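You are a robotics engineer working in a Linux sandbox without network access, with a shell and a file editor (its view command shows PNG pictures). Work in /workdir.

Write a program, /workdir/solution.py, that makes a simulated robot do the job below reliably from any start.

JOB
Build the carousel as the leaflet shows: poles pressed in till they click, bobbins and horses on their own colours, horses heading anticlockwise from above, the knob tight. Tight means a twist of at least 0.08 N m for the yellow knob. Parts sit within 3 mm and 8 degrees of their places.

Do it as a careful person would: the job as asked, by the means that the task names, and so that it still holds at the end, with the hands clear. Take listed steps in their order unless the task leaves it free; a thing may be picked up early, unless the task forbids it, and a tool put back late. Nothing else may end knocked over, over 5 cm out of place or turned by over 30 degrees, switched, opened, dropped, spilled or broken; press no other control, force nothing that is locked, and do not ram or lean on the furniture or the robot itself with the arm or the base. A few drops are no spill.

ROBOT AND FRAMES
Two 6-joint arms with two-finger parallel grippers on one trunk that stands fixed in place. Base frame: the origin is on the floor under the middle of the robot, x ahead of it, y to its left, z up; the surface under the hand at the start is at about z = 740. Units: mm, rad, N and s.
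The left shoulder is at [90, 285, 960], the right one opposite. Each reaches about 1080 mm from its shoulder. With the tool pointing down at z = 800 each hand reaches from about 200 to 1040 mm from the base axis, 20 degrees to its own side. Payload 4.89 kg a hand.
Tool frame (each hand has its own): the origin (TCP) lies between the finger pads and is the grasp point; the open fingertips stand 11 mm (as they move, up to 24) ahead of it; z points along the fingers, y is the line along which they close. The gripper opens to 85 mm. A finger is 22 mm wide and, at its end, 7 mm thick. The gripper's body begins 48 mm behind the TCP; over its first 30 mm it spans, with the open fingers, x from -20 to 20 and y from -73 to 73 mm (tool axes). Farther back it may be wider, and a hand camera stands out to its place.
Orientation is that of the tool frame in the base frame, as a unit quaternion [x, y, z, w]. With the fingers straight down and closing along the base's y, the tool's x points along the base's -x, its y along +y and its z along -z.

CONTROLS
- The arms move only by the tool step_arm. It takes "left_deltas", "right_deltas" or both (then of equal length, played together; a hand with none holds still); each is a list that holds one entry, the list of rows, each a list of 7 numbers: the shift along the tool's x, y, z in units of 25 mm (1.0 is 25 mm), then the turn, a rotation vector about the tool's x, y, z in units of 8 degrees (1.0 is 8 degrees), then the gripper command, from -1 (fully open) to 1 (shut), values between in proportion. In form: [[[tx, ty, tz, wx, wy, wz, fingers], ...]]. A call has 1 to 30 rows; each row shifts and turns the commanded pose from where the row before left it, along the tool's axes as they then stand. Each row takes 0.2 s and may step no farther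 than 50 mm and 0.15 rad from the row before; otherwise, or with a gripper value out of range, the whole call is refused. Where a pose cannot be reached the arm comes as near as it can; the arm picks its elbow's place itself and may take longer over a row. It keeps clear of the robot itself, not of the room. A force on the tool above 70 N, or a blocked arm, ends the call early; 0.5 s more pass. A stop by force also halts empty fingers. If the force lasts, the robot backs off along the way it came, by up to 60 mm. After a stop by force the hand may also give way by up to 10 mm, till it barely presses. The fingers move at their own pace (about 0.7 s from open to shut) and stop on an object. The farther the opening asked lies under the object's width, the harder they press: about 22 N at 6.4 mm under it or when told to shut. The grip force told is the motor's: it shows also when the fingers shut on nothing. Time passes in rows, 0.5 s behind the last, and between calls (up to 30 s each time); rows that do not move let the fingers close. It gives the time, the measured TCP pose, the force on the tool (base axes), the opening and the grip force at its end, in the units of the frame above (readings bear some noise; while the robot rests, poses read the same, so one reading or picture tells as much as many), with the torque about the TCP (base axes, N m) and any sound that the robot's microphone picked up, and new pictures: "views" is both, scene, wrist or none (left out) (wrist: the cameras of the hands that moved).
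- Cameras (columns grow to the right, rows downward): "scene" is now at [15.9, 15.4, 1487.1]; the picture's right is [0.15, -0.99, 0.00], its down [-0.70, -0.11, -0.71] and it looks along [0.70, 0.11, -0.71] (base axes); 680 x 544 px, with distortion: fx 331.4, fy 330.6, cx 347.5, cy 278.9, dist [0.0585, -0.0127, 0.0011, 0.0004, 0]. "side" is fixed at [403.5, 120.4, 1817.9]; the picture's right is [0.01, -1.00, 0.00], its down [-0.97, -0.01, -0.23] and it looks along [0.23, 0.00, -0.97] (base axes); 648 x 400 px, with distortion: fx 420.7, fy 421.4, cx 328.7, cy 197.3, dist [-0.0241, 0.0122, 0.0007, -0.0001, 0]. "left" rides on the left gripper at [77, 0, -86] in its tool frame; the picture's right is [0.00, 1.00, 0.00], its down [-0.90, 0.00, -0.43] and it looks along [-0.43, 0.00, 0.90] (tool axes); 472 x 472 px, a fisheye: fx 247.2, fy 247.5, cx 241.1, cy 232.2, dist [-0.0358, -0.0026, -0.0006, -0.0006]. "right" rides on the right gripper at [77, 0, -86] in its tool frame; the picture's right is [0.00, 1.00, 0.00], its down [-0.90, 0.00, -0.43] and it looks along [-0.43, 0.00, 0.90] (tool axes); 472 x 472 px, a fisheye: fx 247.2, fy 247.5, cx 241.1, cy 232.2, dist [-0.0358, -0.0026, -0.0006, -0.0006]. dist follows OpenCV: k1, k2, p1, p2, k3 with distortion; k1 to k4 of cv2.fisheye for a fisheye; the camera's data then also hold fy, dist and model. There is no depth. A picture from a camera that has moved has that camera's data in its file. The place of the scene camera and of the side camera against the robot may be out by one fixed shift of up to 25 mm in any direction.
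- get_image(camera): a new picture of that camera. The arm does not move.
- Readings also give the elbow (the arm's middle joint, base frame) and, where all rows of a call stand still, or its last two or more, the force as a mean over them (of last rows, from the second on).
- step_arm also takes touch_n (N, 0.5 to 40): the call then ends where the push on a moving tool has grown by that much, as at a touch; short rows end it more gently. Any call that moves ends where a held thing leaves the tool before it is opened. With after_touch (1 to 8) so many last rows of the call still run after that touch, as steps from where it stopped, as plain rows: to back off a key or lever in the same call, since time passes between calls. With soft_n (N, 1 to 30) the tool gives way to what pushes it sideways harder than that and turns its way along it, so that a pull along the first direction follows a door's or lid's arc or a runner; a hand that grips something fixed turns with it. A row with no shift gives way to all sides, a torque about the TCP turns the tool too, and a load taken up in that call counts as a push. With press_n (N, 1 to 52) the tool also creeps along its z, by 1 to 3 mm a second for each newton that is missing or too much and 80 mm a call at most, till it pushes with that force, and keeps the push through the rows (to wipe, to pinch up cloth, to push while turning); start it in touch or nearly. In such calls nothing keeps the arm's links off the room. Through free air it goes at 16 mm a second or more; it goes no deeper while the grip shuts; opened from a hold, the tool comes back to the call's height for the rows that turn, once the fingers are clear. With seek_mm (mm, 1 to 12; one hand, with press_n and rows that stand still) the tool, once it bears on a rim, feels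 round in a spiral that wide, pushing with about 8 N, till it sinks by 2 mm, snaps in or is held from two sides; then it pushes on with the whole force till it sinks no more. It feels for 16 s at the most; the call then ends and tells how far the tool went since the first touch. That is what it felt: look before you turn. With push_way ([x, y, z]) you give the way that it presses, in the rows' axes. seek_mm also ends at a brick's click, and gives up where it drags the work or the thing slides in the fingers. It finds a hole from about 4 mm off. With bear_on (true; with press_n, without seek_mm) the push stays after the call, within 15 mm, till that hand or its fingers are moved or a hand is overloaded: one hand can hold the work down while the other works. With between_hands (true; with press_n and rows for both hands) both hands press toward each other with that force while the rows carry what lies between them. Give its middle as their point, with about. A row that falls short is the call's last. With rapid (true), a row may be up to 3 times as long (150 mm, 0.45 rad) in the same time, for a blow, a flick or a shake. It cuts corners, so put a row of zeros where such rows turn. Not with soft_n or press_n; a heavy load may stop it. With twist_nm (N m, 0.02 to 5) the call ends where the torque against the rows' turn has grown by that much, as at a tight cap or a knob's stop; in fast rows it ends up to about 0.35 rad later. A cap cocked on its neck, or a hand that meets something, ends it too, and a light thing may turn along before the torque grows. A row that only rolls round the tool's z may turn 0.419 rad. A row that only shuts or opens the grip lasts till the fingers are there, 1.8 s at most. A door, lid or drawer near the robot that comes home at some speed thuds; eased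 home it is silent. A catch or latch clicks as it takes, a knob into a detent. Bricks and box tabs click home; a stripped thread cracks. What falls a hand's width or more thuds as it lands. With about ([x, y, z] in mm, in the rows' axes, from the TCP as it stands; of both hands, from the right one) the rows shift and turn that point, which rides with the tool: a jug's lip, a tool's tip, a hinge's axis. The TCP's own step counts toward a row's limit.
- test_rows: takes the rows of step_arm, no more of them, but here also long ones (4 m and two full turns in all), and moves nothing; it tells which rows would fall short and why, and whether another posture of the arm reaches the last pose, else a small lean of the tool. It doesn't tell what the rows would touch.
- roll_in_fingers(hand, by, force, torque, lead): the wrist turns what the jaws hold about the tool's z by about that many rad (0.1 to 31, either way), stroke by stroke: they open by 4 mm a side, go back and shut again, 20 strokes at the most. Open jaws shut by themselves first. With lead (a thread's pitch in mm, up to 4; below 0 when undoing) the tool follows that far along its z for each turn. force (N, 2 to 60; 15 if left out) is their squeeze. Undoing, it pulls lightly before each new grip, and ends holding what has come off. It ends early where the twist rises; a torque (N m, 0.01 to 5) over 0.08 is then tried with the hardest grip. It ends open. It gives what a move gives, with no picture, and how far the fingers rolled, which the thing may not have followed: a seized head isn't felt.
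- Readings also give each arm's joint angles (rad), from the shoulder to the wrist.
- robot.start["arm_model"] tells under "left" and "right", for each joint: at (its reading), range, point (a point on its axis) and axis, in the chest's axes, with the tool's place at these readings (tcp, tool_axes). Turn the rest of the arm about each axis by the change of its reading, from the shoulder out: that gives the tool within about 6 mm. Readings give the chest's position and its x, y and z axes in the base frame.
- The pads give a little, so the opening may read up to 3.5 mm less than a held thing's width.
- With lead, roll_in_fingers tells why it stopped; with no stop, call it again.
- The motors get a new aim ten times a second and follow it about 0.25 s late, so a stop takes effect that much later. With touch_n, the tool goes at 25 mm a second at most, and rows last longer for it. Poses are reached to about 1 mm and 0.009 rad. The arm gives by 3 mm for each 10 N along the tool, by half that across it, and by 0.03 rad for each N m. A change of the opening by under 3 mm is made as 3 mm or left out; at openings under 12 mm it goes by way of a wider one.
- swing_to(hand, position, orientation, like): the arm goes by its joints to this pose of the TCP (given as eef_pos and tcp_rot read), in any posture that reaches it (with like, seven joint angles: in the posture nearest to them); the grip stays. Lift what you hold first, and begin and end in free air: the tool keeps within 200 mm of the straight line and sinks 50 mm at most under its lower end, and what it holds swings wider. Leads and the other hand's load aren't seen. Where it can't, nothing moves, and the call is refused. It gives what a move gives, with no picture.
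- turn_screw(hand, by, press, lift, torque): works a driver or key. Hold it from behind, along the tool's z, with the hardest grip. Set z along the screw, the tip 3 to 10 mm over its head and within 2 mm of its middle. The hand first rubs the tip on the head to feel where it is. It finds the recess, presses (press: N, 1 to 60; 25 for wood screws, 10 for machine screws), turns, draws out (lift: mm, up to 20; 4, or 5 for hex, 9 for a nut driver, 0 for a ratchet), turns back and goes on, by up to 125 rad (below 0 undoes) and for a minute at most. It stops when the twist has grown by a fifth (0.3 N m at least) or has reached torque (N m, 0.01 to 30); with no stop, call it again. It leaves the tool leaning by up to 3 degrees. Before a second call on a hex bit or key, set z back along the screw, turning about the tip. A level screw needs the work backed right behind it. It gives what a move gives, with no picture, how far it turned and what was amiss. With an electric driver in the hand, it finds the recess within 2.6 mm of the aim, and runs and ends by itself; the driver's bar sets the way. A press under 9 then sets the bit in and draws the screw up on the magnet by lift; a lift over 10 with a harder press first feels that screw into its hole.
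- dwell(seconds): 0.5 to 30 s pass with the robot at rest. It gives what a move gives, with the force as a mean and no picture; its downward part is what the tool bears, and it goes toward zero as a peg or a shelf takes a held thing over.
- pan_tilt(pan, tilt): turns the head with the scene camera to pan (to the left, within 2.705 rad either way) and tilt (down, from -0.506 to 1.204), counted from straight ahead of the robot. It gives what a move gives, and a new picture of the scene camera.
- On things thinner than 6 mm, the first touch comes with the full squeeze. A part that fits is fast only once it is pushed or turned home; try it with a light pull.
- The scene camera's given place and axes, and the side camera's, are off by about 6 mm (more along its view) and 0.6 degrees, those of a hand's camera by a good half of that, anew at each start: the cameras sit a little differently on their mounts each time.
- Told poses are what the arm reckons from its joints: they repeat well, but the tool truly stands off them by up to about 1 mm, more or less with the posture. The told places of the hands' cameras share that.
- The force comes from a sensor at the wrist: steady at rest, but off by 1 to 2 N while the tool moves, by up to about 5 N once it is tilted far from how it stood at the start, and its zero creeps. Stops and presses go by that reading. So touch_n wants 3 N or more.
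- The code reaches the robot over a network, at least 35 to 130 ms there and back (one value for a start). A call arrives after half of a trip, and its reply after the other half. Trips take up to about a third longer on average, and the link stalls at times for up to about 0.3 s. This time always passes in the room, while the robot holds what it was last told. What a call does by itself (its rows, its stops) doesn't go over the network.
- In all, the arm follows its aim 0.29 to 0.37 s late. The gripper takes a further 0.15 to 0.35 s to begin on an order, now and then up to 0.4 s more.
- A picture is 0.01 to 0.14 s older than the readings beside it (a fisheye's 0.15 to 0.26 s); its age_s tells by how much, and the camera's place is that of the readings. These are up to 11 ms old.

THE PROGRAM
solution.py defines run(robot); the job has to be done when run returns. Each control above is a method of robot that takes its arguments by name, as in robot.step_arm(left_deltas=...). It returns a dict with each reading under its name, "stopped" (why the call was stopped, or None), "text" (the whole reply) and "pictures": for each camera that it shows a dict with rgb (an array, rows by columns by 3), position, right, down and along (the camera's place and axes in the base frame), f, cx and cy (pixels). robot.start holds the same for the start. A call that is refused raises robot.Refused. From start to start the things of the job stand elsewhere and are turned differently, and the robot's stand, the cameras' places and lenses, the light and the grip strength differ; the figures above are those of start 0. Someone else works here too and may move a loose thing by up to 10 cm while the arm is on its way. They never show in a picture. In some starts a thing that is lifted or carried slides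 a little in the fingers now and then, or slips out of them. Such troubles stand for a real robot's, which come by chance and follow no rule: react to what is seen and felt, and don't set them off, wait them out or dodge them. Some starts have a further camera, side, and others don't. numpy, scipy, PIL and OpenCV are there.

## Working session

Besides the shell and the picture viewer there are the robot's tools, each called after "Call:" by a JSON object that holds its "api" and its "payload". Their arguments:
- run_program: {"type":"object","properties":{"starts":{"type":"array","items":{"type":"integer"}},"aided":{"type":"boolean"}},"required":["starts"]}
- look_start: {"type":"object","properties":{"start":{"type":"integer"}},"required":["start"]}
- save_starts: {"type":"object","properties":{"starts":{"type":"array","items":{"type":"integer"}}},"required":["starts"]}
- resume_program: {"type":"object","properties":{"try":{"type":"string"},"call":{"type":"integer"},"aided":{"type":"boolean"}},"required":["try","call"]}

Start 0 reads:
time_s: 0.0
left_eef_pos: [674.1, 419.7, 1008.1]
left_tcp_rot: [0.0, 1.0, 0.0, 0.0]
left_ft_force: [0.0, 0.0, 0.0]
left_moment: [0.0, 0.0, 0.0]
left_width: 85.2
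left_finger_force: 0.1
left_joint angles: [-0.22, 0.297, 0.0, 1.574, 1.873, 1.571, -0.22]
left_elbow: [183.2, 439.9, 1366.2]
right_eef_pos: [688.6, -219.8, 998.0]
right_tcp_rot: [0.0, 1.0, 0.0, 0.0]
right_ft_force: [0.0, 0.0, 0.0]
right_moment: [0.0, 0.0, 0.0]
right_width: 85.2
right_finger_force: 0.0
right_joint angles: [0.103, 0.41, 0.0, 1.443, 1.855, 1.571, 0.103]
right_elbow: [228.1, -396.0, 1349.9]
chest position: [0.1, 0.2, 960.0]
chest axes: [[1.0, -0.0002, 0.0], [0.0002, 1.0, 0.0], [0.0, 0.0, 1.0]]
head pan, tilt: [0.15, 0.787]
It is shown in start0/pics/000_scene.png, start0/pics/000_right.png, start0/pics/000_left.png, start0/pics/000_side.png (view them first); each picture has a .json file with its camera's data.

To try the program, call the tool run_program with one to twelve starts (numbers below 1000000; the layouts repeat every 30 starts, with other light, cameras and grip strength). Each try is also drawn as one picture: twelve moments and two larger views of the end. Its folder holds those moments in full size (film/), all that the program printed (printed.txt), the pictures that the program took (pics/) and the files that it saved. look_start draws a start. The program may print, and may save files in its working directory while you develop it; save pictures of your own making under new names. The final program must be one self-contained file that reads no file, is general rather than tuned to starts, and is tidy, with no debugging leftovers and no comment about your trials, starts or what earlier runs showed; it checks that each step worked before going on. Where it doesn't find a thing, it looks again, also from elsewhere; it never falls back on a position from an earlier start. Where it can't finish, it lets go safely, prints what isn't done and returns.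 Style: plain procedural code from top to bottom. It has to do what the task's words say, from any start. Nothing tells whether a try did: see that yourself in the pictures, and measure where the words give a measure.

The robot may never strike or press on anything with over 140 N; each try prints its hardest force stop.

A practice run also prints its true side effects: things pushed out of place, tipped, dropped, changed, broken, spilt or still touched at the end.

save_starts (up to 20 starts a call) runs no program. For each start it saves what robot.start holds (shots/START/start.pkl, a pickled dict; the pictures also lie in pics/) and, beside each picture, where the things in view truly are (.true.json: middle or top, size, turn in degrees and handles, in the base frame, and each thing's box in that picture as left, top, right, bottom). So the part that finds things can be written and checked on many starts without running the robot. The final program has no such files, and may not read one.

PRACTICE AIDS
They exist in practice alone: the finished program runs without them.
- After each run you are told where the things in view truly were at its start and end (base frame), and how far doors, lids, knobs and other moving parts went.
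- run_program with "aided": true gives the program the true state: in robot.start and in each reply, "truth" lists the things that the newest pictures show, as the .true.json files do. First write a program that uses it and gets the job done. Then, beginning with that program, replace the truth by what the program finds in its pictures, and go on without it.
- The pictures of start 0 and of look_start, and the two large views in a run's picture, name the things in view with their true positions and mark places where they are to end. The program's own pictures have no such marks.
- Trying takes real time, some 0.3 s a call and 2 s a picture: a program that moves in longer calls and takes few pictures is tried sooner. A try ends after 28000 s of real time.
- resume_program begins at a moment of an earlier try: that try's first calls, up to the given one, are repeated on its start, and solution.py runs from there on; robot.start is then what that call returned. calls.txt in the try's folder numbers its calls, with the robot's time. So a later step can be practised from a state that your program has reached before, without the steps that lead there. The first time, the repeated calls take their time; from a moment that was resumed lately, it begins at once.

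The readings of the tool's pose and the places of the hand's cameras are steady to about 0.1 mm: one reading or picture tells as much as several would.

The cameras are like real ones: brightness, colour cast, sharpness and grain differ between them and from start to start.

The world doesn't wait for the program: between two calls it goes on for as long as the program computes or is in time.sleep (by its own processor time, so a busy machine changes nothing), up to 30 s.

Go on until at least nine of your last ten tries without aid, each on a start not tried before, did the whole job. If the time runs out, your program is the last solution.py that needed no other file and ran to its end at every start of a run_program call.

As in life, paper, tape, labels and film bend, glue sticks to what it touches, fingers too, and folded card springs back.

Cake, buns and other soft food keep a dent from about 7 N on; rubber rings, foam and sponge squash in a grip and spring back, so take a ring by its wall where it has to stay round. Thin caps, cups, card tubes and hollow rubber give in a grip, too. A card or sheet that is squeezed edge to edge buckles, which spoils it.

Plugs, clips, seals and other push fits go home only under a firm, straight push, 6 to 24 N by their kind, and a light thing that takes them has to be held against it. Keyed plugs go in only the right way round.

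```bash
cd /workdir; ls -laR . | head -50; cat start0/pics/*.json; nproc; free -g; python3 -V
```

```text
.:
total 16
drwxr-xr-x  4 agent agent 4096 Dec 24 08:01 .
drwxr-xr-x 22 root  root  4096 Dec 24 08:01 ..
drwxr-xr-x  2 agent agent 4096 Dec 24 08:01 pics
drwxr-xr-x  3 agent agent 4096 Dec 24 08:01 start0

./pics:
total 8
drwxr-xr-x 2 agent agent 4096 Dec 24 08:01 .
drwxr-xr-x 4 agent agent 4096 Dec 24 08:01 ..

./start0:
total 12
drwxr-xr-x 3 agent agent 4096 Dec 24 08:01 .
drwxr-xr-x 4 agent agent 4096 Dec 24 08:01 ..
drwxr-xr-x 2 agent agent 4096 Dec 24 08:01 pics

./start0/pics:
total 1564
drwxr-xr-x 2 agent agent   4096 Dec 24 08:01 .
drwxr-xr-x 3 agent agent   4096 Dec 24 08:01 ..
-rw-r--r-- 1 agent agent    274 Jan  1  1970 000_left.json
-rw-r--r-- 1 agent agent 328005 Jan  1  1970 000_left.png
-rw-r--r-- 1 agent agent    274 Jan  1  1970 000_right.json
-rw-r--r-- 1 agent agent 361568 Jan  1  1970 000_right.png
-rw-r--r-- 1 agent agent    271 Jan  1  1970 000_scene.json
-rw-r--r-- 1 agent agent 514280 Jan  1  1970 000_scene.png
-rw-r--r-- 1 agent agent    272 Jan  1  1970 000_side.json
-rw-r--r-- 1 agent agent 363853 Jan  1  1970 000_side.png
{"position": [596.1, 420.1, 1094.1], "right": [0.0008, 1.0, -0.0014], "down": [0.9027, -0.0002, 0.4303], "along": [0.4303, -0.0015, -0.9027], "f": 247.2, "cx": 241.1, "cy": 232.2, "fy": 247.5, "dist": [-0.0358, -0.0026, -0.0006, -0.0006], "model": "fisheye", "age_s": 0.236}{"position": [612.2, -219.9, 1084.7], "right": [0.0001, 1.0, -0.0013], "down": [0.9028, 0.0004, 0.4299], "along": [0.4299, -0.0012, -0.9028], "f": 247.2, "cx": 241.1, "cy": 232.2, "fy": 247.5, "dist": [-0.0358, -0.0026, -0.0006, -0.0006], "model": "fisheye", "age_s": 0.224}{"position": [15.9, 15.4, 1487.1], "right": [0.1491, -0.9888, 0.0], "down": [-0.7003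, -0.1056, -0.706], "along": [0.6981, 0.1053, -0.7082], "f": 331.4, "cx": 347.5, "cy": 278.9, "fy": 330.6, "dist": [0.0585, -0.0127, 0.0011, 0.0004, 0], "model": "radial", "age_s": 0.053}{"position": [403.5, 120.4, 1817.9], "right": [0.0058, -1.0, 0.0], "down": [-0.9723, -0.0056, -0.2337], "along": [0.2337, 0.0014, -0.9723], "f": 420.7, "cx": 328.7, "cy": 197.3, "fy": 421.4, "dist": [-0.0241, 0.0122, 0.0007, -0.0001, 0], "model": "radial", "age_s": 0.074}2
               total        used        free      shared  buff/cache   available
Mem:               3           0           3           0           0           3
Swap:              0           0           0
Python 3.13.15
```

View /workdir/start0/pics/000_scene.png

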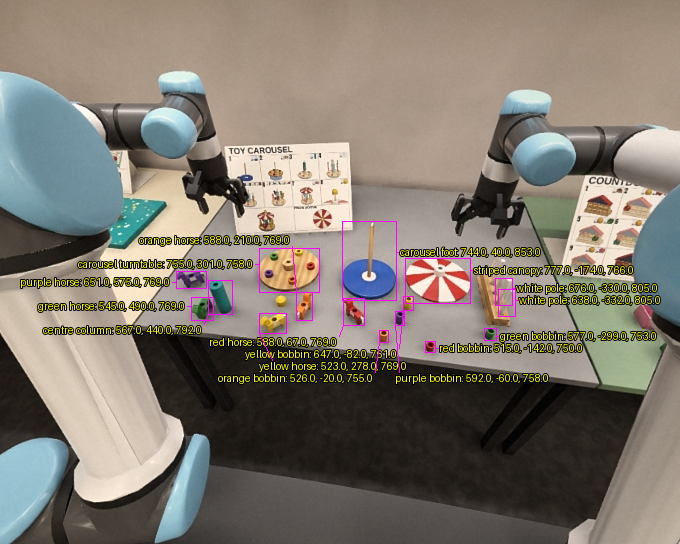

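View /workdir/start0/pics/000_right.png

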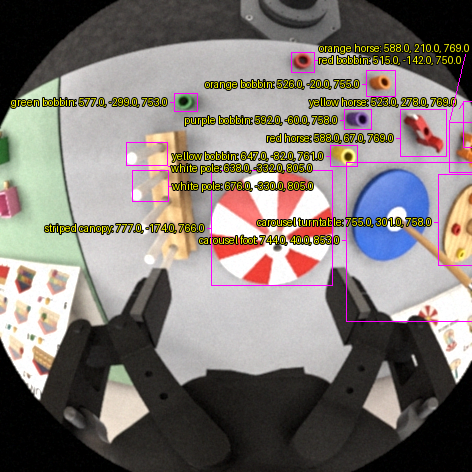

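View /workdir/start0/pics/000_left.png

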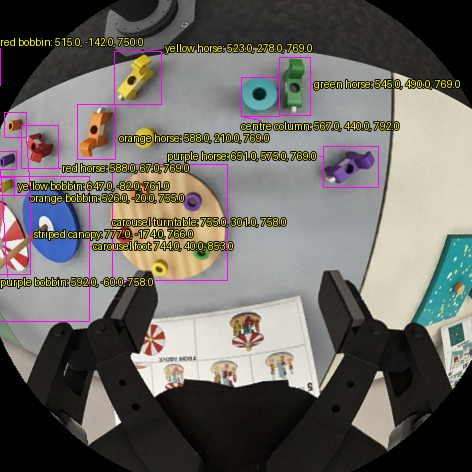

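View /workdir/start0/pics/000_side.png

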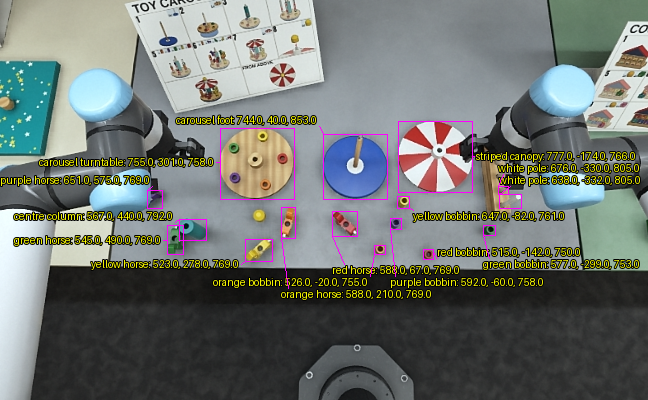

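Call:
{"api": "save_starts", "payload": {"starts": [0,1,2,3,4,5,6,7,8,9,10,11,12,13,14,15,16,17,18,19]}}

```text
shots/0: start.pkl, pics/000_scene.true.json, pics/000_right.true.json, pics/000_left.true.json, pics/000_side.true.json
shots/1: start.pkl, pics/000_scene.true.json, pics/000_right.true.json, pics/000_left.true.json, pics/000_side.true.json
shots/2: start.pkl, pics/000_scene.true.json, pics/000_right.true.json, pics/000_left.true.json, pics/000_side.true.json
shots/3: start.pkl, pics/000_scene.true.json, pics/000_right.true.json, pics/000_left.true.json, pics/000_side.true.json
shots/4: start.pkl, pics/000_scene.true.json, pics/000_right.true.json, pics/000_left.true.json, pics/000_side.true.json
shots/5: start.pkl, pics/000_scene.true.json, pics/000_right.true.json, pics/000_left.true.json, pics/000_side.true.json
shots/6: start.pkl, pics/000_scene.true.json, pics/000_right.true.json, pics/000_left.true.json, pics/000_side.true.json
shots/7: start.pkl, pics/000_scene.true.json, pics/000_right.true.json, pics/000_left.true.json, pics/000_side.true.json
shots/8: start.pkl, pics/000_scene.true.json, pics/000_right.true.json, pics/000_left.true.json, pics/000_side.true.json
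shots/9: start.pkl, pics/000_scene.true.json, pics/000_right.true.json, pics/000_left.true.json, pics/000_side.true.json
shots/10: start.pkl, pics/000_scene.true.json, pics/000_right.true.json, pics/000_left.true.json, pics/000_side.true.json
shots/11: start.pkl, pics/000_scene.true.json, pics/000_right.true.json, pics/000_left.true.json, pics/000_side.true.json
shots/12: start.pkl, pics/000_scene.true.json, pics/000_right.true.json, pics/000_left.true.json, pics/000_side.true.json
shots/13: start.pkl, pics/000_scene.true.json, pics/000_right.true.json, pics/000_left.true.json, pics/000_side.true.json
shots/14: start.pkl, pics/000_scene.true.json, pics/000_right.true.json, pics/000_left.true.json, pics/000_side.true.json
shots/15: start.pkl, pics/000_scene.true.json, pics/000_right.true.json, pics/000_left.true.json, pics/000_side.true.json
shots/16: start.pkl, pics/000_scene.true.json, pics/000_right.true.json, pics/000_left.true.json, pics/000_side.true.json
shots/17: start.pkl, pics/000_scene.true.json, pics/000_right.true.json, pics/000_left.true.json, pics/000_side.true.json
shots/18: start.pkl, pics/000_scene.true.json, pics/000_right.true.json, pics/000_left.true.json, pics/000_side.true.json
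shots/19: start.pkl, pics/000_scene.true.json, pics/000_right.true.json, pics/000_left.true.json, pics/000_side.true.json
```

Call:
{"api": "look_start", "payload": {"start": 1}}

```text
time_s: 0.0
left_eef_pos: [644.9, 341.6, 1033.2]
left_tcp_rot: [0.0, 1.0, 0.0, 0.0]
left_ft_force: [0.0, 0.0, 0.0]
left_moment: [0.0, 0.0, 0.0]
left_width: 85.3
left_finger_force: 0.2
left_joint angles: [-0.096, 0.225, 0.0, 1.602, 1.827, 1.571, -0.096]
left_elbow: [155.2, 422.1, 1374.1]
right_eef_pos: [557.8, -236.5, 1030.7]
right_tcp_rot: [0.0, 1.0, 0.0, 0.0]
right_ft_force: [0.0, 0.0, 0.0]
right_moment: [0.0, 0.0, 0.0]
right_width: 85.3
right_finger_force: 0.1
right_joint angles: [0.098, 0.087, 0.0, 1.768, 1.857, 1.571, 0.098]
right_elbow: [96.1, -408.9, 1383.0]
chest position: [0.1, 0.2, 959.9]
chest axes: [[1.0, -0.0002, 0.0], [0.0002, 1.0, 0.0], [0.0, 0.0, 1.0]]
head pan, tilt: [-0.056, 0.826]
pictures: runs/002_start1/pics/000_scene.png, runs/002_start1/pics/000_right.png, runs/002_start1/pics/000_left.png, runs/002_start1/pics/000_side.png
```

Call:
{"api": "save_starts", "payload": {"starts": [20,21,22,23,24,25,26,27,28,29]}}

```text
shots/20: start.pkl, pics/000_scene.true.json, pics/000_right.true.json, pics/000_left.true.json, pics/000_side.true.json
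shots/21: start.pkl, pics/000_scene.true.json, pics/000_right.true.json, pics/000_left.true.json, pics/000_side.true.json
shots/22: start.pkl, pics/000_scene.true.json, pics/000_right.true.json, pics/000_left.true.json, pics/000_side.true.json
shots/23: start.pkl, pics/000_scene.true.json, pics/000_right.true.json, pics/000_left.true.json, pics/000_side.true.json
shots/24: start.pkl, pics/000_scene.true.json, pics/000_right.true.json, pics/000_left.true.json, pics/000_side.true.json
shots/25: start.pkl, pics/000_scene.true.json, pics/000_right.true.json, pics/000_left.true.json, pics/000_side.true.json
shots/26: start.pkl, pics/000_scene.true.json, pics/000_right.true.json, pics/000_left.true.json, pics/000_side.true.json
shots/27: start.pkl, pics/000_scene.true.json, pics/000_right.true.json, pics/000_left.true.json, pics/000_side.true.json
shots/28: start.pkl, pics/000_scene.true.json, pics/000_right.true.json, pics/000_left.true.json, pics/000_side.true.json
shots/29: start.pkl, pics/000_scene.true.json, pics/000_right.true.json, pics/000_left.true.json, pics/000_side.true.json
```

```bash
cd /workdir; ls shots/0 shots/0/pics; python3 -c "
import json
for c in ['side','scene','left','right']:
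    d=json.load(open(f'shots/0/pics/000_{c}.true.json'))
    print(c, type(d))
    for t in (d if isinstance(d,list) else d.items()): print('  ',t)
"; python3 -c "
import pickle
d=pickle.load(open('shots/0/start.pkl','rb'))
for k,v in d.items():
    if k!='pictures': print(k,':',v)
print({k:{a:(b if a!='rgb' else b.shape) for a,b in v.items()} for k,v in d['pictures'].items()})
"; pip list 2>/dev/null
```

```text
shots/0:
pics
start.pkl

shots/0/pics:
000_left.json
000_left.png
000_left.true.json
000_right.json
000_right.png
000_right.true.json
000_scene.json
000_scene.png
000_scene.true.json
000_side.json
000_side.png
000_side.true.json
side <class 'dict'>
   ('time_s', 0.0)
   ('things', [{'name': 'carousel foot', 'centre': [744.0, 40.0, 853.0], 'size': [170.0, 170.0, 226.0], 'yaw': -94.0, 'tilt': 0, 'foot_top_z': [740.0, 965.0], 'box': [323, 134, 387, 199]}, {'name': 'carousel turntable', 'centre': [755.0, 301.0, 758.0], 'size': [196.0, 186.0, 36.0], 'yaw': 6.0, 'tilt': 0, 'foot_top_z': [740.0, 776.0], 'box': [220, 128, 294, 199]}, {'name': 'centre column', 'centre': [567.0, 440.0, 792.0], 'size': [36.0, 34.0, 104.0], 'yaw': -18.0, 'tilt': 0, 'foot_top_z': [740.0, 844.0], 'box': [179, 219, 206, 240]}, {'name': 'red bobbin', 'centre': [515.0, -142.0, 750.0], 'size': [22.0, 21.0, 20.0], 'yaw': -115.0, 'tilt': 0, 'foot_top_z': [740.0, 760.0], 'box': [423, 249, 433, 259]}, {'name': 'red horse', 'centre': [588.0, 67.0, 769.0], 'size': [73.0, 20.0, 59.0], 'yaw': 50.0, 'tilt': 0, 'foot_top_z': [740.0, 799.0], 'box': [332, 211, 357, 236]}, {'name': 'yellow bobbin', 'centre': [647.0, -82.0, 761.0], 'size': [22.0, 21.0, 42.0], 'yaw': 49.0, 'tilt': 0, 'foot_top_z': [740.0, 782.0], 'box': [397, 196, 409, 208]}, {'name': 'yellow horse', 'centre': [523.0, 278.0, 769.0], 'size': [73.0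, 20.0, 59.0], 'yaw': 134.0, 'tilt': 0, 'foot_top_z': [740.0, 799.0], 'box': [245, 239, 272, 261]}, {'name': 'green bobbin', 'centre': [577.0, -299.0, 753.0], 'size': [22.0, 21.0, 26.0], 'yaw': -141.0, 'tilt': 0, 'foot_top_z': [740.0, 766.0], 'box': [483, 225, 495, 235]}, {'name': 'green horse', 'centre': [545.0, 490.0, 769.0], 'size': [73.0, 20.0, 59.0], 'yaw': -179.0, 'tilt': 0, 'foot_top_z': [740.0, 799.0], 'box': [167, 225, 183, 254]}, {'name': 'purple bobbin', 'centre': [592.0, -60.0, 758.0], 'size': [22.0, 21.0, 36.0], 'yaw': -175.0, 'tilt': 0, 'foot_top_z': [740.0, 776.0], 'box': [390, 218, 401, 229]}, {'name': 'purple horse', 'centre': [651.0, 575.0, 769.0], 'size': [73.0, 20.0, 59.0], 'yaw': 129.0, 'tilt': 0, 'foot_top_z': [740.0, 799.0], 'box': [147, 190, 162, 208]}, {'name': 'orange bobbin', 'centre': [526.0, -20.0, 755.0], 'size': [22.0, 21.0, 31.0], 'yaw': -177.0, 'tilt': 0, 'foot_top_z': [740.0, 771.0], 'box': [374, 245, 385, 254]}, {'name': 'orange horse', 'centre': [588.0, 210.0, 769.0], 'size': [73.0, 20.0, 59.0], 'yaw': -16.0, 'tilt': 0, 'foot_top_z': [740.0, 799.0], 'box': [281, 207, 295, 238]}, {'name': 'striped canopy', 'centre': [777.0, -174.0, 766.0], 'size': [196.0, 196.0, 52.0], 'yaw': 89.0, 'tilt': 0, 'foot_top_z': [740.0, 792.0], 'box': [398, 121, 472, 192]}, {'name': 'white pole', 'centre': [638.0, -332.0, 805.0], 'size': [12.0, 12.0, 122.0], 'yaw': -88.0, 'tilt': 0, 'foot_top_z': [744.0, 866.0], 'box': [499, 194, 521, 208]}, {'name': 'white pole', 'centre': [676.0, -330.0, 805.0], 'size': [12.0, 12.0, 122.0], 'yaw': -88.0, 'tilt': 0, 'foot_top_z': [744.0, 866.0], 'box': [498, 186, 508, 194]}])
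scene <class 'dict'>
   ('time_s', 0.0)
   ('things', [{'name': 'carousel foot', 'centre': [744.0, 40.0, 853.0], 'size': [170.0, 170.0, 226.0], 'yaw': -94.0, 'tilt': 0, 'foot_top_z': [740.0, 965.0], 'box': [342, 221, 396, 300]}, {'name': 'carousel turntable', 'centre': [755.0, 301.0, 758.0], 'size': [196.0, 186.0, 36.0], 'yaw': 6.0, 'tilt': 0, 'foot_top_z': [740.0, 776.0], 'box': [259, 248, 319, 292]}, {'name': 'centre column', 'centre': [567.0, 440.0, 792.0], 'size': [36.0, 34.0, 104.0], 'yaw': -18.0, 'tilt': 0, 'foot_top_z': [740.0, 844.0], 'box': [208, 280, 232, 314]}, {'name': 'red bobbin', 'centre': [515.0, -142.0, 750.0], 'size': [22.0, 21.0, 20.0], 'yaw': -115.0, 'tilt': 0, 'foot_top_z': [740.0, 760.0], 'box': [425, 341, 435, 352]}, {'name': 'red horse', 'centre': [588.0, 67.0, 769.0], 'size': [73.0, 20.0, 59.0], 'yaw': 50.0, 'tilt': 0, 'foot_top_z': [740.0, 799.0], 'box': [343, 298, 364, 325]}, {'name': 'yellow bobbin', 'centre': [647.0, -82.0, 761.0], 'size': [22.0, 21.0, 42.0], 'yaw': 49.0, 'tilt': 0, 'foot_top_z': [740.0, 782.0], 'box': [403, 296, 413, 310]}, {'name': 'yellow horse', 'centre': [523.0, 278.0, 769.0], 'size': [73.0, 20.0, 59.0], 'yaw': 134.0, 'tilt': 0, 'foot_top_z': [740.0, 799.0], 'box': [259, 313, 286, 333]}, {'name': 'green bobbin', 'centre': [577.0, -299.0, 753.0], 'size': [22.0, 21.0, 26.0], 'yaw': -141.0, 'tilt': 0, 'foot_top_z': [740.0, 766.0], 'box': [484, 328, 496, 340]}, {'name': 'green horse', 'centre': [545.0, 490.0, 769.0], 'size': [73.0, 20.0, 59.0], 'yaw': -179.0, 'tilt': 0, 'foot_top_z': [740.0, 799.0], 'box': [191, 297, 213, 320]}, {'name': 'purple bobbin', 'centre': [592.0, -60.0, 758.0], 'size': [22.0, 21.0, 36.0], 'yaw': -175.0, 'tilt': 0, 'foot_top_z': [740.0, 776.0], 'box': [395, 311, 404, 325]}, {'name': 'purple horse', 'centre':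 [651.0, 575.0, 769.0], 'size': [73.0, 20.0, 59.0], 'yaw': 129.0, 'tilt': 0, 'foot_top_z': [740.0, 799.0], 'box': [176, 271, 206, 288]}, {'name': 'orange bobbin', 'centre': [526.0, -20.0, 755.0], 'size': [22.0, 21.0, 31.0], 'yaw': -177.0, 'tilt': 0, 'foot_top_z': [740.0, 771.0], 'box': [379, 330, 388, 342]}, {'name': 'orange horse', 'centre': [588.0, 210.0, 769.0], 'size': [73.0, 20.0, 59.0], 'yaw': -16.0, 'tilt': 0, 'foot_top_z': [740.0, 799.0], 'box': [296, 292, 312, 320]}, {'name': 'striped canopy', 'centre': [777.0, -174.0, 766.0], 'size': [196.0, 196.0, 52.0], 'yaw': 89.0, 'tilt': 0, 'foot_top_z': [740.0, 792.0], 'box': [405, 258, 470, 303]}, {'name': 'white pole', 'centre': [638.0, -332.0, 805.0], 'size': [12.0, 12.0, 122.0], 'yaw': -88.0, 'tilt': 0, 'foot_top_z': [744.0, 866.0], 'box': [498, 289, 515, 316]}, {'name': 'white pole', 'centre': [676.0, -330.0, 805.0], 'size': [12.0, 12.0, 122.0], 'yaw': -88.0, 'tilt': 0, 'foot_top_z': [744.0, 866.0], 'box': [495, 278, 512, 305]}])
left <class 'dict'>
   ('time_s', 0.0)
   ('things', [{'name': 'carousel foot', 'centre': [744.0, 40.0, 853.0], 'size': [170.0, 170.0, 226.0], 'yaw': -94.0, 'tilt': 0, 'foot_top_z': [740.0, 965.0], 'box': [-23, 176, 89, 321]}, {'name': 'carousel turntable', 'centre': [755.0, 301.0, 758.0], 'size': [196.0, 186.0, 36.0], 'yaw': 6.0, 'tilt': 0, 'foot_top_z': [740.0, 776.0], 'box': [112, 164, 227, 280]}, {'name': 'centre column', 'centre': [567.0, 440.0, 792.0], 'size': [36.0, 34.0, 104.0], 'yaw': -18.0, 'tilt': 0, 'foot_top_z': [740.0, 844.0], 'box': [241, 77, 279, 116]}, {'name': 'red bobbin', 'centre': [515.0, -142.0, 750.0], 'size': [22.0, 21.0, 20.0], 'yaw': -115.0, 'tilt': 0, 'foot_top_z': [740.0, 760.0], 'box': [-14, 124, -1, 143]}, {'name': 'red horse', 'centre': [588.0, 67.0, 769.0], 'size':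 [73.0, 20.0, 59.0], 'yaw': 50.0, 'tilt': 0, 'foot_top_z': [740.0, 799.0], 'box': [21, 125, 58, 168]}, {'name': 'yellow bobbin', 'centre': [647.0, -82.0, 761.0], 'size': [22.0, 21.0, 42.0], 'yaw': 49.0, 'tilt': 0, 'foot_top_z': [740.0, 782.0], 'box': [-4, 177, 14, 195]}, {'name': 'yellow horse', 'centre': [523.0, 278.0, 769.0], 'size': [73.0, 20.0, 59.0], 'yaw': 134.0, 'tilt': 0, 'foot_top_z': [740.0, 799.0], 'box': [114, 51, 161, 104]}, {'name': 'green bobbin', 'centre': [577.0, -299.0, 753.0], 'size': [22.0, 21.0, 26.0], 'yaw': -141.0, 'tilt': 0, 'foot_top_z': [740.0, 766.0]}, {'name': 'green horse', 'centre': [545.0, 490.0, 769.0], 'size': [73.0, 20.0, 59.0], 'yaw': -179.0, 'tilt': 0, 'foot_top_z': [740.0, 799.0], 'box': [279, 57, 310, 115]}, {'name': 'purple bobbin', 'centre': [592.0, -60.0, 758.0], 'size': [22.0, 21.0, 36.0], 'yaw': -175.0, 'tilt': 0, 'foot_top_z': [740.0, 776.0], 'box': [-2, 151, 16, 169]}, {'name': 'purple horse', 'centre': [651.0, 575.0, 769.0], 'size': [73.0, 20.0, 59.0], 'yaw': 129.0, 'tilt': 0, 'foot_top_z': [740.0, 799.0], 'box': [323, 146, 378, 187]}, {'name': 'orange bobbin', 'centre': [526.0, -20.0, 755.0], 'size': [22.0, 21.0, 31.0], 'yaw': -177.0, 'tilt': 0, 'foot_top_z': [740.0, 771.0], 'box': [4, 112, 26, 137]}, {'name': 'orange horse', 'centre': [588.0, 210.0, 769.0], 'size': [73.0, 20.0, 59.0], 'yaw': -16.0, 'tilt': 0, 'foot_top_z': [740.0, 799.0], 'box': [77, 104, 115, 159]}, {'name': 'striped canopy', 'centre': [777.0, -174.0, 766.0], 'size': [196.0, 196.0, 52.0], 'yaw': 89.0, 'tilt': 0, 'foot_top_z': [740.0, 792.0], 'box': [-12, 195, 30, 274]}, {'name': 'white pole', 'centre': [638.0, -332.0, 805.0], 'size': [12.0, 12.0, 122.0], 'yaw': -88.0, 'tilt': 0, 'foot_top_z': [744.0, 866.0]}, {'name': 'white pole', 'centre': [676.0, -330.0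, 805.0], 'size': [12.0, 12.0, 122.0], 'yaw': -88.0, 'tilt': 0, 'foot_top_z': [744.0, 866.0]}])
right <class 'dict'>
   ('time_s', 0.0)
   ('things', [{'name': 'carousel foot', 'centre': [744.0, 40.0, 853.0], 'size': [170.0, 170.0, 226.0], 'yaw': -94.0, 'tilt': 0, 'foot_top_z': [740.0, 965.0], 'box': [346, 162, 478, 321]}, {'name': 'carousel turntable', 'centre': [755.0, 301.0, 758.0], 'size': [196.0, 186.0, 36.0], 'yaw': 6.0, 'tilt': 0, 'foot_top_z': [740.0, 776.0], 'box': [438, 174, 490, 265]}, {'name': 'centre column', 'centre': [567.0, 440.0, 792.0], 'size': [36.0, 34.0, 104.0], 'yaw': -18.0, 'tilt': 0, 'foot_top_z': [740.0, 844.0]}, {'name': 'red bobbin', 'centre': [515.0, -142.0, 750.0], 'size': [22.0, 21.0, 20.0], 'yaw': -115.0, 'tilt': 0, 'foot_top_z': [740.0, 760.0], 'box': [291, 52, 314, 72]}, {'name': 'red horse', 'centre': [588.0, 67.0, 769.0], 'size': [73.0, 20.0, 59.0], 'yaw': 50.0, 'tilt': 0, 'foot_top_z': [740.0, 799.0], 'box': [400, 109, 446, 156]}, {'name': 'yellow bobbin', 'centre': [647.0, -82.0, 761.0], 'size': [22.0, 21.0, 42.0], 'yaw': 49.0, 'tilt': 0, 'foot_top_z': [740.0, 782.0], 'box': [330, 145, 357, 166]}, {'name': 'yellow horse', 'centre': [523.0, 278.0, 769.0], 'size': [73.0, 20.0, 59.0], 'yaw': 134.0, 'tilt': 0, 'foot_top_z': [740.0, 799.0], 'box': [463, 101, 497, 147]}, {'name': 'green bobbin', 'centre': [577.0, -299.0, 753.0], 'size': [22.0, 21.0, 26.0], 'yaw': -141.0, 'tilt': 0, 'foot_top_z': [740.0, 766.0], 'box': [174, 93, 197, 111]}, {'name': 'green horse', 'centre': [545.0, 490.0, 769.0], 'size': [73.0, 20.0, 59.0], 'yaw': -179.0, 'tilt': 0, 'foot_top_z': [740.0, 799.0]}, {'name': 'purple bobbin', 'centre': [592.0, -60.0, 758.0], 'size': [22.0, 21.0, 36.0], 'yaw': -175.0, 'tilt': 0, 'foot_top_z': [740.0, 776.0], 'box': [344, 109, 371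, 129]}, {'name': 'purple horse', 'centre': [651.0, 575.0, 769.0], 'size': [73.0, 20.0, 59.0], 'yaw': 129.0, 'tilt': 0, 'foot_top_z': [740.0, 799.0]}, {'name': 'orange bobbin', 'centre': [526.0, -20.0, 755.0], 'size': [22.0, 21.0, 31.0], 'yaw': -177.0, 'tilt': 0, 'foot_top_z': [740.0, 771.0], 'box': [366, 70, 395, 96]}, {'name': 'orange horse', 'centre': [588.0, 210.0, 769.0], 'size': [73.0, 20.0, 59.0], 'yaw': -16.0, 'tilt': 0, 'foot_top_z': [740.0, 799.0], 'box': [449, 122, 482, 172]}, {'name': 'striped canopy', 'centre': [777.0, -174.0, 766.0], 'size': [196.0, 196.0, 52.0], 'yaw': 89.0, 'tilt': 0, 'foot_top_z': [740.0, 792.0], 'box': [211, 170, 332, 285]}, {'name': 'white pole', 'centre': [638.0, -332.0, 805.0], 'size': [12.0, 12.0, 122.0], 'yaw': -88.0, 'tilt': 0, 'foot_top_z': [744.0, 866.0], 'box': [126, 142, 167, 165]}, {'name': 'white pole', 'centre': [676.0, -330.0, 805.0], 'size': [12.0, 12.0, 122.0], 'yaw': -88.0, 'tilt': 0, 'foot_top_z': [744.0, 866.0], 'box': [132, 170, 168, 201]}])
stopped : None
text : time_s: 0.0
left_eef_pos: [674.1, 419.7, 1008.1]
left_tcp_rot: [0.0, 1.0, 0.0, 0.0]
left_ft_force: [0.0, 0.0, 0.0]
left_moment: [0.0, 0.0, 0.0]
left_width: 85.2
left_finger_force: 0.1
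left_joint angles: [-0.22, 0.297, 0.0, 1.574, 1.873, 1.571, -0.22]
left_elbow: [183.2, 439.9, 1366.2]
right_eef_pos: [688.6, -219.8, 998.0]
right_tcp_rot: [0.0, 1.0, 0.0, 0.0]
right_ft_force: [0.0, 0.0, 0.0]
right_moment: [0.0, 0.0, 0.0]
right_width: 85.2
right_finger_force: 0.0
right_joint angles: [0.103, 0.41, 0.0, 1.443, 1.855, 1.571, 0.103]
right_elbow: [228.1, -396.0, 1349.9]
chest position: [0.1, 0.2, 960.0]
chest axes: [[1.0, -0.0002, 0.0], [0.0002, 1.0, 0.0], [0.0, 0.0, 1.0]]
head pan, tilt: [0.15, 0.787]
time_s : 0.0
left_eef_pos : [674.1, 419.7, 1008.1]
left_tcp_rot : [0.0, 1.0, 0.0, 0.0]
left_ft_force : [0.0, 0.0, 0.0]
left_moment : [0.0, 0.0, 0.0]
left_width : 85.2
left_finger_force : 0.1
left_joint angles : [-0.22, 0.297, 0.0, 1.574, 1.873, 1.571, -0.22]
left_elbow : [183.2, 439.9, 1366.2]
right_eef_pos : [688.6, -219.8, 998.0]
right_tcp_rot : [0.0, 1.0, 0.0, 0.0]
right_ft_force : [0.0, 0.0, 0.0]
right_moment : [0.0, 0.0, 0.0]
right_width : 85.2
right_finger_force : 0.0
right_joint angles : [0.103, 0.41, 0.0, 1.443, 1.855, 1.571, 0.103]
right_elbow : [228.1, -396.0, 1349.9]
chest position : [0.1, 0.2, 960.0]
chest axes : [[1.0, -0.0002, 0.0], [0.0002, 1.0, 0.0], [0.0, 0.0, 1.0]]
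head pan, tilt : [0.15, 0.787]
arm_model : {'left': {'at': [-0.22009, 0.29723, 0.0, 1.57429, 1.87187, 1.57062, -0.22026], 'range': [[-2.96706, 2.96706], [-1.65806, 1.95477], [0.0, 0.0], [0.03491, 2.86234], [-1.15192, 4.76475], [-2.96706, 2.96706], [-3.05433, 3.05433]], 'point': [[60.0, 420.0, 0.0], [90.1, 285.3, 0.0], [90.1, 285.3, 0.0], [183.0, 440.3, 406.4], [548.4, 522.1, 290.3], [576.1, 398.1, 290.3], [673.7, 420.0, 190.3]], 'axis': [[0.0, 0.0, -1.0], [-0.2183, 0.9759, 0.0], [0.0, 0.0, 0.0], [-0.2183, 0.9759, 0.0], [0.2183, -0.9759, 0.0], [0.9759, 0.2183, 0.0005], [-0.0005, 0.0001, 1.0]], 'slides': [False, False, False, False, False, False, False], 'tcp': [673.8, 420.0, 48.3], 'tool_axes': [[-1.0, 0.0002, -0.0005], [0.0002, 1.0, -0.0001], [0.0005, -0.0001, -1.0]]}, 'right': {'at': [0.10367, 0.4105, 0.0, 1.44374, 1.85459, 1.57097, 0.10315], 'range': [[-2.96706, 2.96706], [-1.65806, 1.95477], [0.0, 0.0], [0.03491, 2.86234], [-1.15192, 4.76475], [-2.96706, 2.96706], [-3.05433, 3.05433]], 'point': [[60.0, -420.0, 0.0], [45.7, -282.7, 0.0], [45.7, -282.7, 0.0], [228.0, -395.5, 389.7], [602.3, -356.5, 280.1], [589.2, -230.2, 280.1], [688.7, -219.9, 180.1]], 'axis': [[0.0, 0.0, 1.0], [-0.1035, 0.9946, 0.0], [0.0, 0.0, 0.0], [-0.1035, 0.9946, 0.0], [0.1035, -0.9946, 0.0], [-0.9946, -0.1035, -0.0003], [0.0003, -0.0002, -1.0]], 'slides': [False, False, False, False, False, False, False], 'tcp': [688.7, -219.9, 38.0], 'tool_axes': [[-1.0, -0.0005, -0.0003], [-0.0005, 1.0, -0.0002], [0.0003, -0.0002, -1.0]]}}
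{'scene': {'position': array([  15.9,   15.4, 1487.1]), 'right': array([ 0.1491, -0.9888,  0.    ]), 'down': array([-0.7003, -0.1056, -0.706 ]), 'along': array([ 0.6981,  0.1053, -0.7082]), 'f': 331.4, 'cx': 347.5, 'cy': 278.9, 'fy': 330.6, 'dist': array([ 0.0585, -0.0127,  0.0011,  0.0004,  0.    ]), 'model': 'radial', 'age_s': 0.053, 'rgb': (544, 680, 3)}, 'right': {'position': array([ 612.2, -219.9, 1084.7]), 'right': array([ 1.0e-04,  1.0e+00, -1.3e-03]), 'down': array([9.028e-01, 4.000e-04, 4.299e-01]), 'along': array([ 0.4299, -0.0012, -0.9028]), 'f': 247.2, 'cx': 241.1, 'cy': 232.2, 'fy': 247.5, 'dist': array([-0.0358, -0.0026, -0.0006, -0.0006]), 'model': 'fisheye', 'age_s': 0.224, 'rgb': (472, 472, 3)}, 'left': {'position': array([ 596.1,  420.1, 1094.1]), 'right': array([ 8.0e-04,  1.0e+00, -1.4e-03]), 'down': array([ 9.027e-01, -2.000e-04,  4.303e-01]), 'along': array([ 0.4303, -0.0015, -0.9027]), 'f': 247.2, 'cx': 241.1, 'cy': 232.2, 'fy': 247.5, 'dist': array([-0.0358, -0.0026, -0.0006, -0.0006]), 'model': 'fisheye', 'age_s': 0.236, 'rgb': (472, 472, 3)}, 'side': {'position': array([ 403.5,  120.4, 1817.9]), 'right': array([ 0.0058, -1.    ,  0.    ]), 'down': array([-0.9723, -0.0056, -0.2337]), 'along': array([ 0.2337,  0.0014, -0.9723]), 'f': 420.7, 'cx': 328.7, 'cy': 197.3, 'fy': 421.4, 'dist': array([-0.0241,  0.0122,  0.0007, -0.0001,  0.    ]), 'model': 'radial', 'age_s': 0.074, 'rgb': (400, 648, 3)}}
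```

```bash
cd /workdir; cat > summ.py <<'E'
import json,glob,pickle,sys
def things(s):
    T={}
    for f in sorted(glob.glob(f'shots/{s}/pics/*.true.json')):
        for t in json.load(open(f))['things']:
            T[(t['name'],tuple(t['centre']))]=t
    return list(T.values())
if __name__=='__main__':
  for s in range(30):
    T=things(s)
    d=pickle.load(open(f'shots/{s}/start.pkl','rb'))
    g=lambda n:[t for t in T if n in t['name']]
    f=lambda t:'(%d,%d)'%tuple(t['centre'][:2])
    print(s,'side' in d['pictures'],'z',T[0]['foot_top_z'][0],'foot',[f(t) for t in g('foot')],'tt',[f(t) for t in g('turnt')],'can',[f(t) for t in g('canopy')],'col',[f(t) for t in g('column')],'pole',len(g('pole')),[f(t) for t in g('pole')][:1],'H',len(g('horse')),'B',[(t['name'][0],int(t['size'][2])) for t in g('bobbin')])
  import collections
  C=collections.Counter()
  for s in range(30):
    for t in things(s):
        if 'bobbin' not in t['name']: C[(t['name'],tuple(t['size']))]+=1
  for k in sorted(C): print(k,C[k])
E
python3 summ.py | tr -d "'[]"
```

```text
0 True z 740.0 foot (744,40) tt (755,301) can (777,-174) col (567,440) pole 2 (638,-332) H 5 B (r, 20), (y, 42), (g, 26), (p, 36), (o, 31)
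1 True z 740.0 foot (680,-85) tt (749,161) can (600,-291) col (608,302) pole 2 (720,-548) H 5 B (r, 20), (y, 42), (g, 26), (p, 36), (o, 31)
2 True z 740.0 foot (688,21) tt (734,224) can (678,-199) col (592,179) pole 2 (698,-356) H 5 B (r, 20), (y, 42), (g, 26), (p, 36), (o, 31)
3 True z 740.0 foot (686,64) tt (716,278) can (675,-170) col (544,479) pole 2 (737,-337) H 5 B (r, 20), (y, 42), (g, 26), (p, 36), (o, 31)
4 True z 740.0 foot (738,52) tt (770,289) can (781,-165) col (731,452) pole 2 (664,-320) H 5 B (r, 20), (y, 42), (g, 26), (p, 36), (o, 31)
5 True z 740.0 foot (776,-150) tt (675,84) can (691,-357) col (437,62) pole 2 (588,-520) H 5 B (r, 20), (y, 42), (g, 26), (p, 36), (o, 31)
6 True z 740.0 foot (625,89) tt (686,291) can (643,-130) col (467,484) pole 2 (510,-302) H 5 B (r, 20), (y, 42), (g, 26), (p, 36), (o, 31)
7 True z 740.0 foot (645,-87) tt (724,149) can (686,-312) col (578,186) pole 2 (637,-521) H 5 B (r, 20), (y, 42), (g, 26), (p, 36), (o, 31)
8 True z 740.0 foot (784,-90) tt (789,121) can (804,-308) col (678,289) pole 2 (661,-467) H 5 B (r, 20), (y, 42), (g, 26), (p, 36), (o, 31)
9 True z 740.0 foot (703,5) tt (692,234) can (789,-251) col (593,433) pole 2 (614,-420) H 5 B (r, 20), (y, 42), (g, 26), (p, 36), (o, 31)
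10 True z 740.0 foot (728,-140) tt (774,114) can (845,-353) col (764,366) pole 2 (664,-520) H 5 B (r, 20), (y, 42), (g, 26), (p, 36), (o, 31)
11 True z 740.0 foot (620,-38) tt (606,236) can (620,-262) col (375,388) pole 2 (541,-456) H 5 B (r, 20), (y, 42), (g, 26), (p, 36), (o, 31)
12 True z 740.0 foot (709,10) tt (727,213) can (851,-206) col (837,366) pole 2 (662,-408) H 5 B (r, 20), (y, 42), (g, 26), (p, 36), (o, 31)
13 True z 740.0 foot (698,15) tt (771,280) can (982,-85) col (833,434) pole 2 (665,-350) H 5 B (r, 20), (y, 42), (g, 26), (p, 36), (o, 31)
14 True z 740.0 foot (803,-102) tt (764,140) can (853,-315) col (624,225) pole 2 (715,-467) H 5 B (r, 20), (y, 42), (g, 26), (p, 36), (o, 31)
15 True z 740.0 foot (736,-32) tt (729,219) can (803,-244) col (568,96) pole 2 (640,-433) H 5 B (r, 20), (y, 42), (g, 26), (p, 36), (o, 31)
16 True z 740.0 foot (696,-100) tt (671,139) can (796,-315) col (688,400) pole 2 (497,-438) H 5 B (r, 20), (y, 42), (g, 26), (p, 36), (o, 31)
17 True z 740.0 foot (753,-58) tt (784,201) can (834,-310) col (818,366) pole 2 (786,-518) H 5 B (r, 20), (y, 42), (g, 26), (p, 36), (o, 31)
18 True z 740.0 foot (796,-94) tt (822,162) can (792,-315) col (922,378) pole 2 (717,-527) H 5 B (r, 20), (y, 42), (g, 26), (p, 36), (o, 31)
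19 True z 740.0 foot (696,-40) tt (685,231) can (663,-264) col (509,302) pole 2 (614,-420) H 5 B (r, 20), (y, 42), (g, 26), (p, 36), (o, 31)
20 True z 740.0 foot (618,6) tt (665,250) can (672,-204) col (733,464) pole 2 (486,-373) H 5 B (r, 20), (y, 42), (g, 26), (p, 36), (o, 31)
21 True z 740.0 foot (780,-135) tt (793,113) can (979,-349) col (933,324) pole 2 (658,-534) H 5 B (r, 20), (y, 42), (g, 26), (p, 36), (o, 31)
22 True z 740.0 foot (623,28) tt (697,304) can (643,-187) col (526,525) pole 2 (628,-376) H 5 B (r, 20), (y, 42), (g, 26), (p, 36), (o, 31)
23 True z 740.0 foot (757,-40) tt (749,186) can (732,-259) col (691,456) pole 2 (671,-417) H 5 B (r, 20), (y, 42), (g, 26), (p, 36), (o, 31)
24 True z 740.0 foot (694,21) tt (717,252) can (720,-187) col (724,532) pole 2 (546,-417) H 5 B (r, 20), (y, 42), (g, 26), (p, 36), (o, 31)
25 True z 740.0 foot (810,-42) tt (815,191) can (765,-265) col (596,330) pole 2 (706,-463) H 5 B (r, 20), (y, 42), (g, 26), (p, 36), (o, 31)
26 True z 740.0 foot (580,-85) tt (631,223) can (665,-310) col (701,394) pole 2 (502,-503) H 5 B (r, 20), (y, 42), (g, 26), (p, 36), (o, 31)
27 True z 740.0 foot (668,36) tt (676,249) can (776,-182) col (598,393) pole 2 (564,-420) H 5 B (r, 20), (y, 42), (g, 26), (p, 36), (o, 31)
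28 True z 740.0 foot (639,-108) tt (765,171) can (928,-241) col (666,430) pole 2 (671,-398) H 5 B (r, 20), (y, 42), (g, 26), (p, 36), (o, 31)
29 True z 740.0 foot (700,-81) tt (711,187) can (930,-224) col (544,399) pole 2 (676,-482) H 5 B (r, 20), (y, 42), (g, 26), (p, 36), (o, 31)
(carousel foot, (170.0, 170.0, 226.0)) 30
(carousel turntable, (196.0, 186.0, 36.0)) 30
(centre column, (36.0, 34.0, 104.0)) 30
(green horse, (73.0, 20.0, 59.0)) 30
(orange horse, (73.0, 20.0, 59.0)) 30
(purple horse, (73.0, 20.0, 59.0)) 30
(red horse, (73.0, 20.0, 59.0)) 30
(striped canopy, (196.0, 196.0, 52.0)) 30
(white pole, (12.0, 12.0, 122.0)) 60
(yellow horse, (73.0, 20.0, 59.0)) 30
```

```bash
cd /workdir; cat > crop.py <<'E'
import sys
from PIL import Image
f=sys.argv[1]; x0,y0,x1,y1=map(int,sys.argv[2:6]); k=float(sys.argv[6])
im=Image.open(f).convert('RGB').crop((x0,y0,x1,y1)); im=im.resize((int(im.width*k),int(im.height*k)),Image.LANCZOS); im.save(sys.argv[7] if len(sys.argv)>7 else 'v.png')
E
python3 - <<'E'
from PIL import Image
W=Image.new('RGB',(648*2,280*4))
for i,s in enumerate([1,5,11,13,18,21,26,28]):
    W.paste(Image.open(f'/workdir/shots/{s}/pics/000_side.png').crop((0,30,648,310)),((i%2)*648,(i//2)*280))
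W.save('/workdir/v.png')
E
python3 crop.py shots/0/pics/000_scene.png 160 130 540 370 3.5 v2.png
```

```text
(no output)
```

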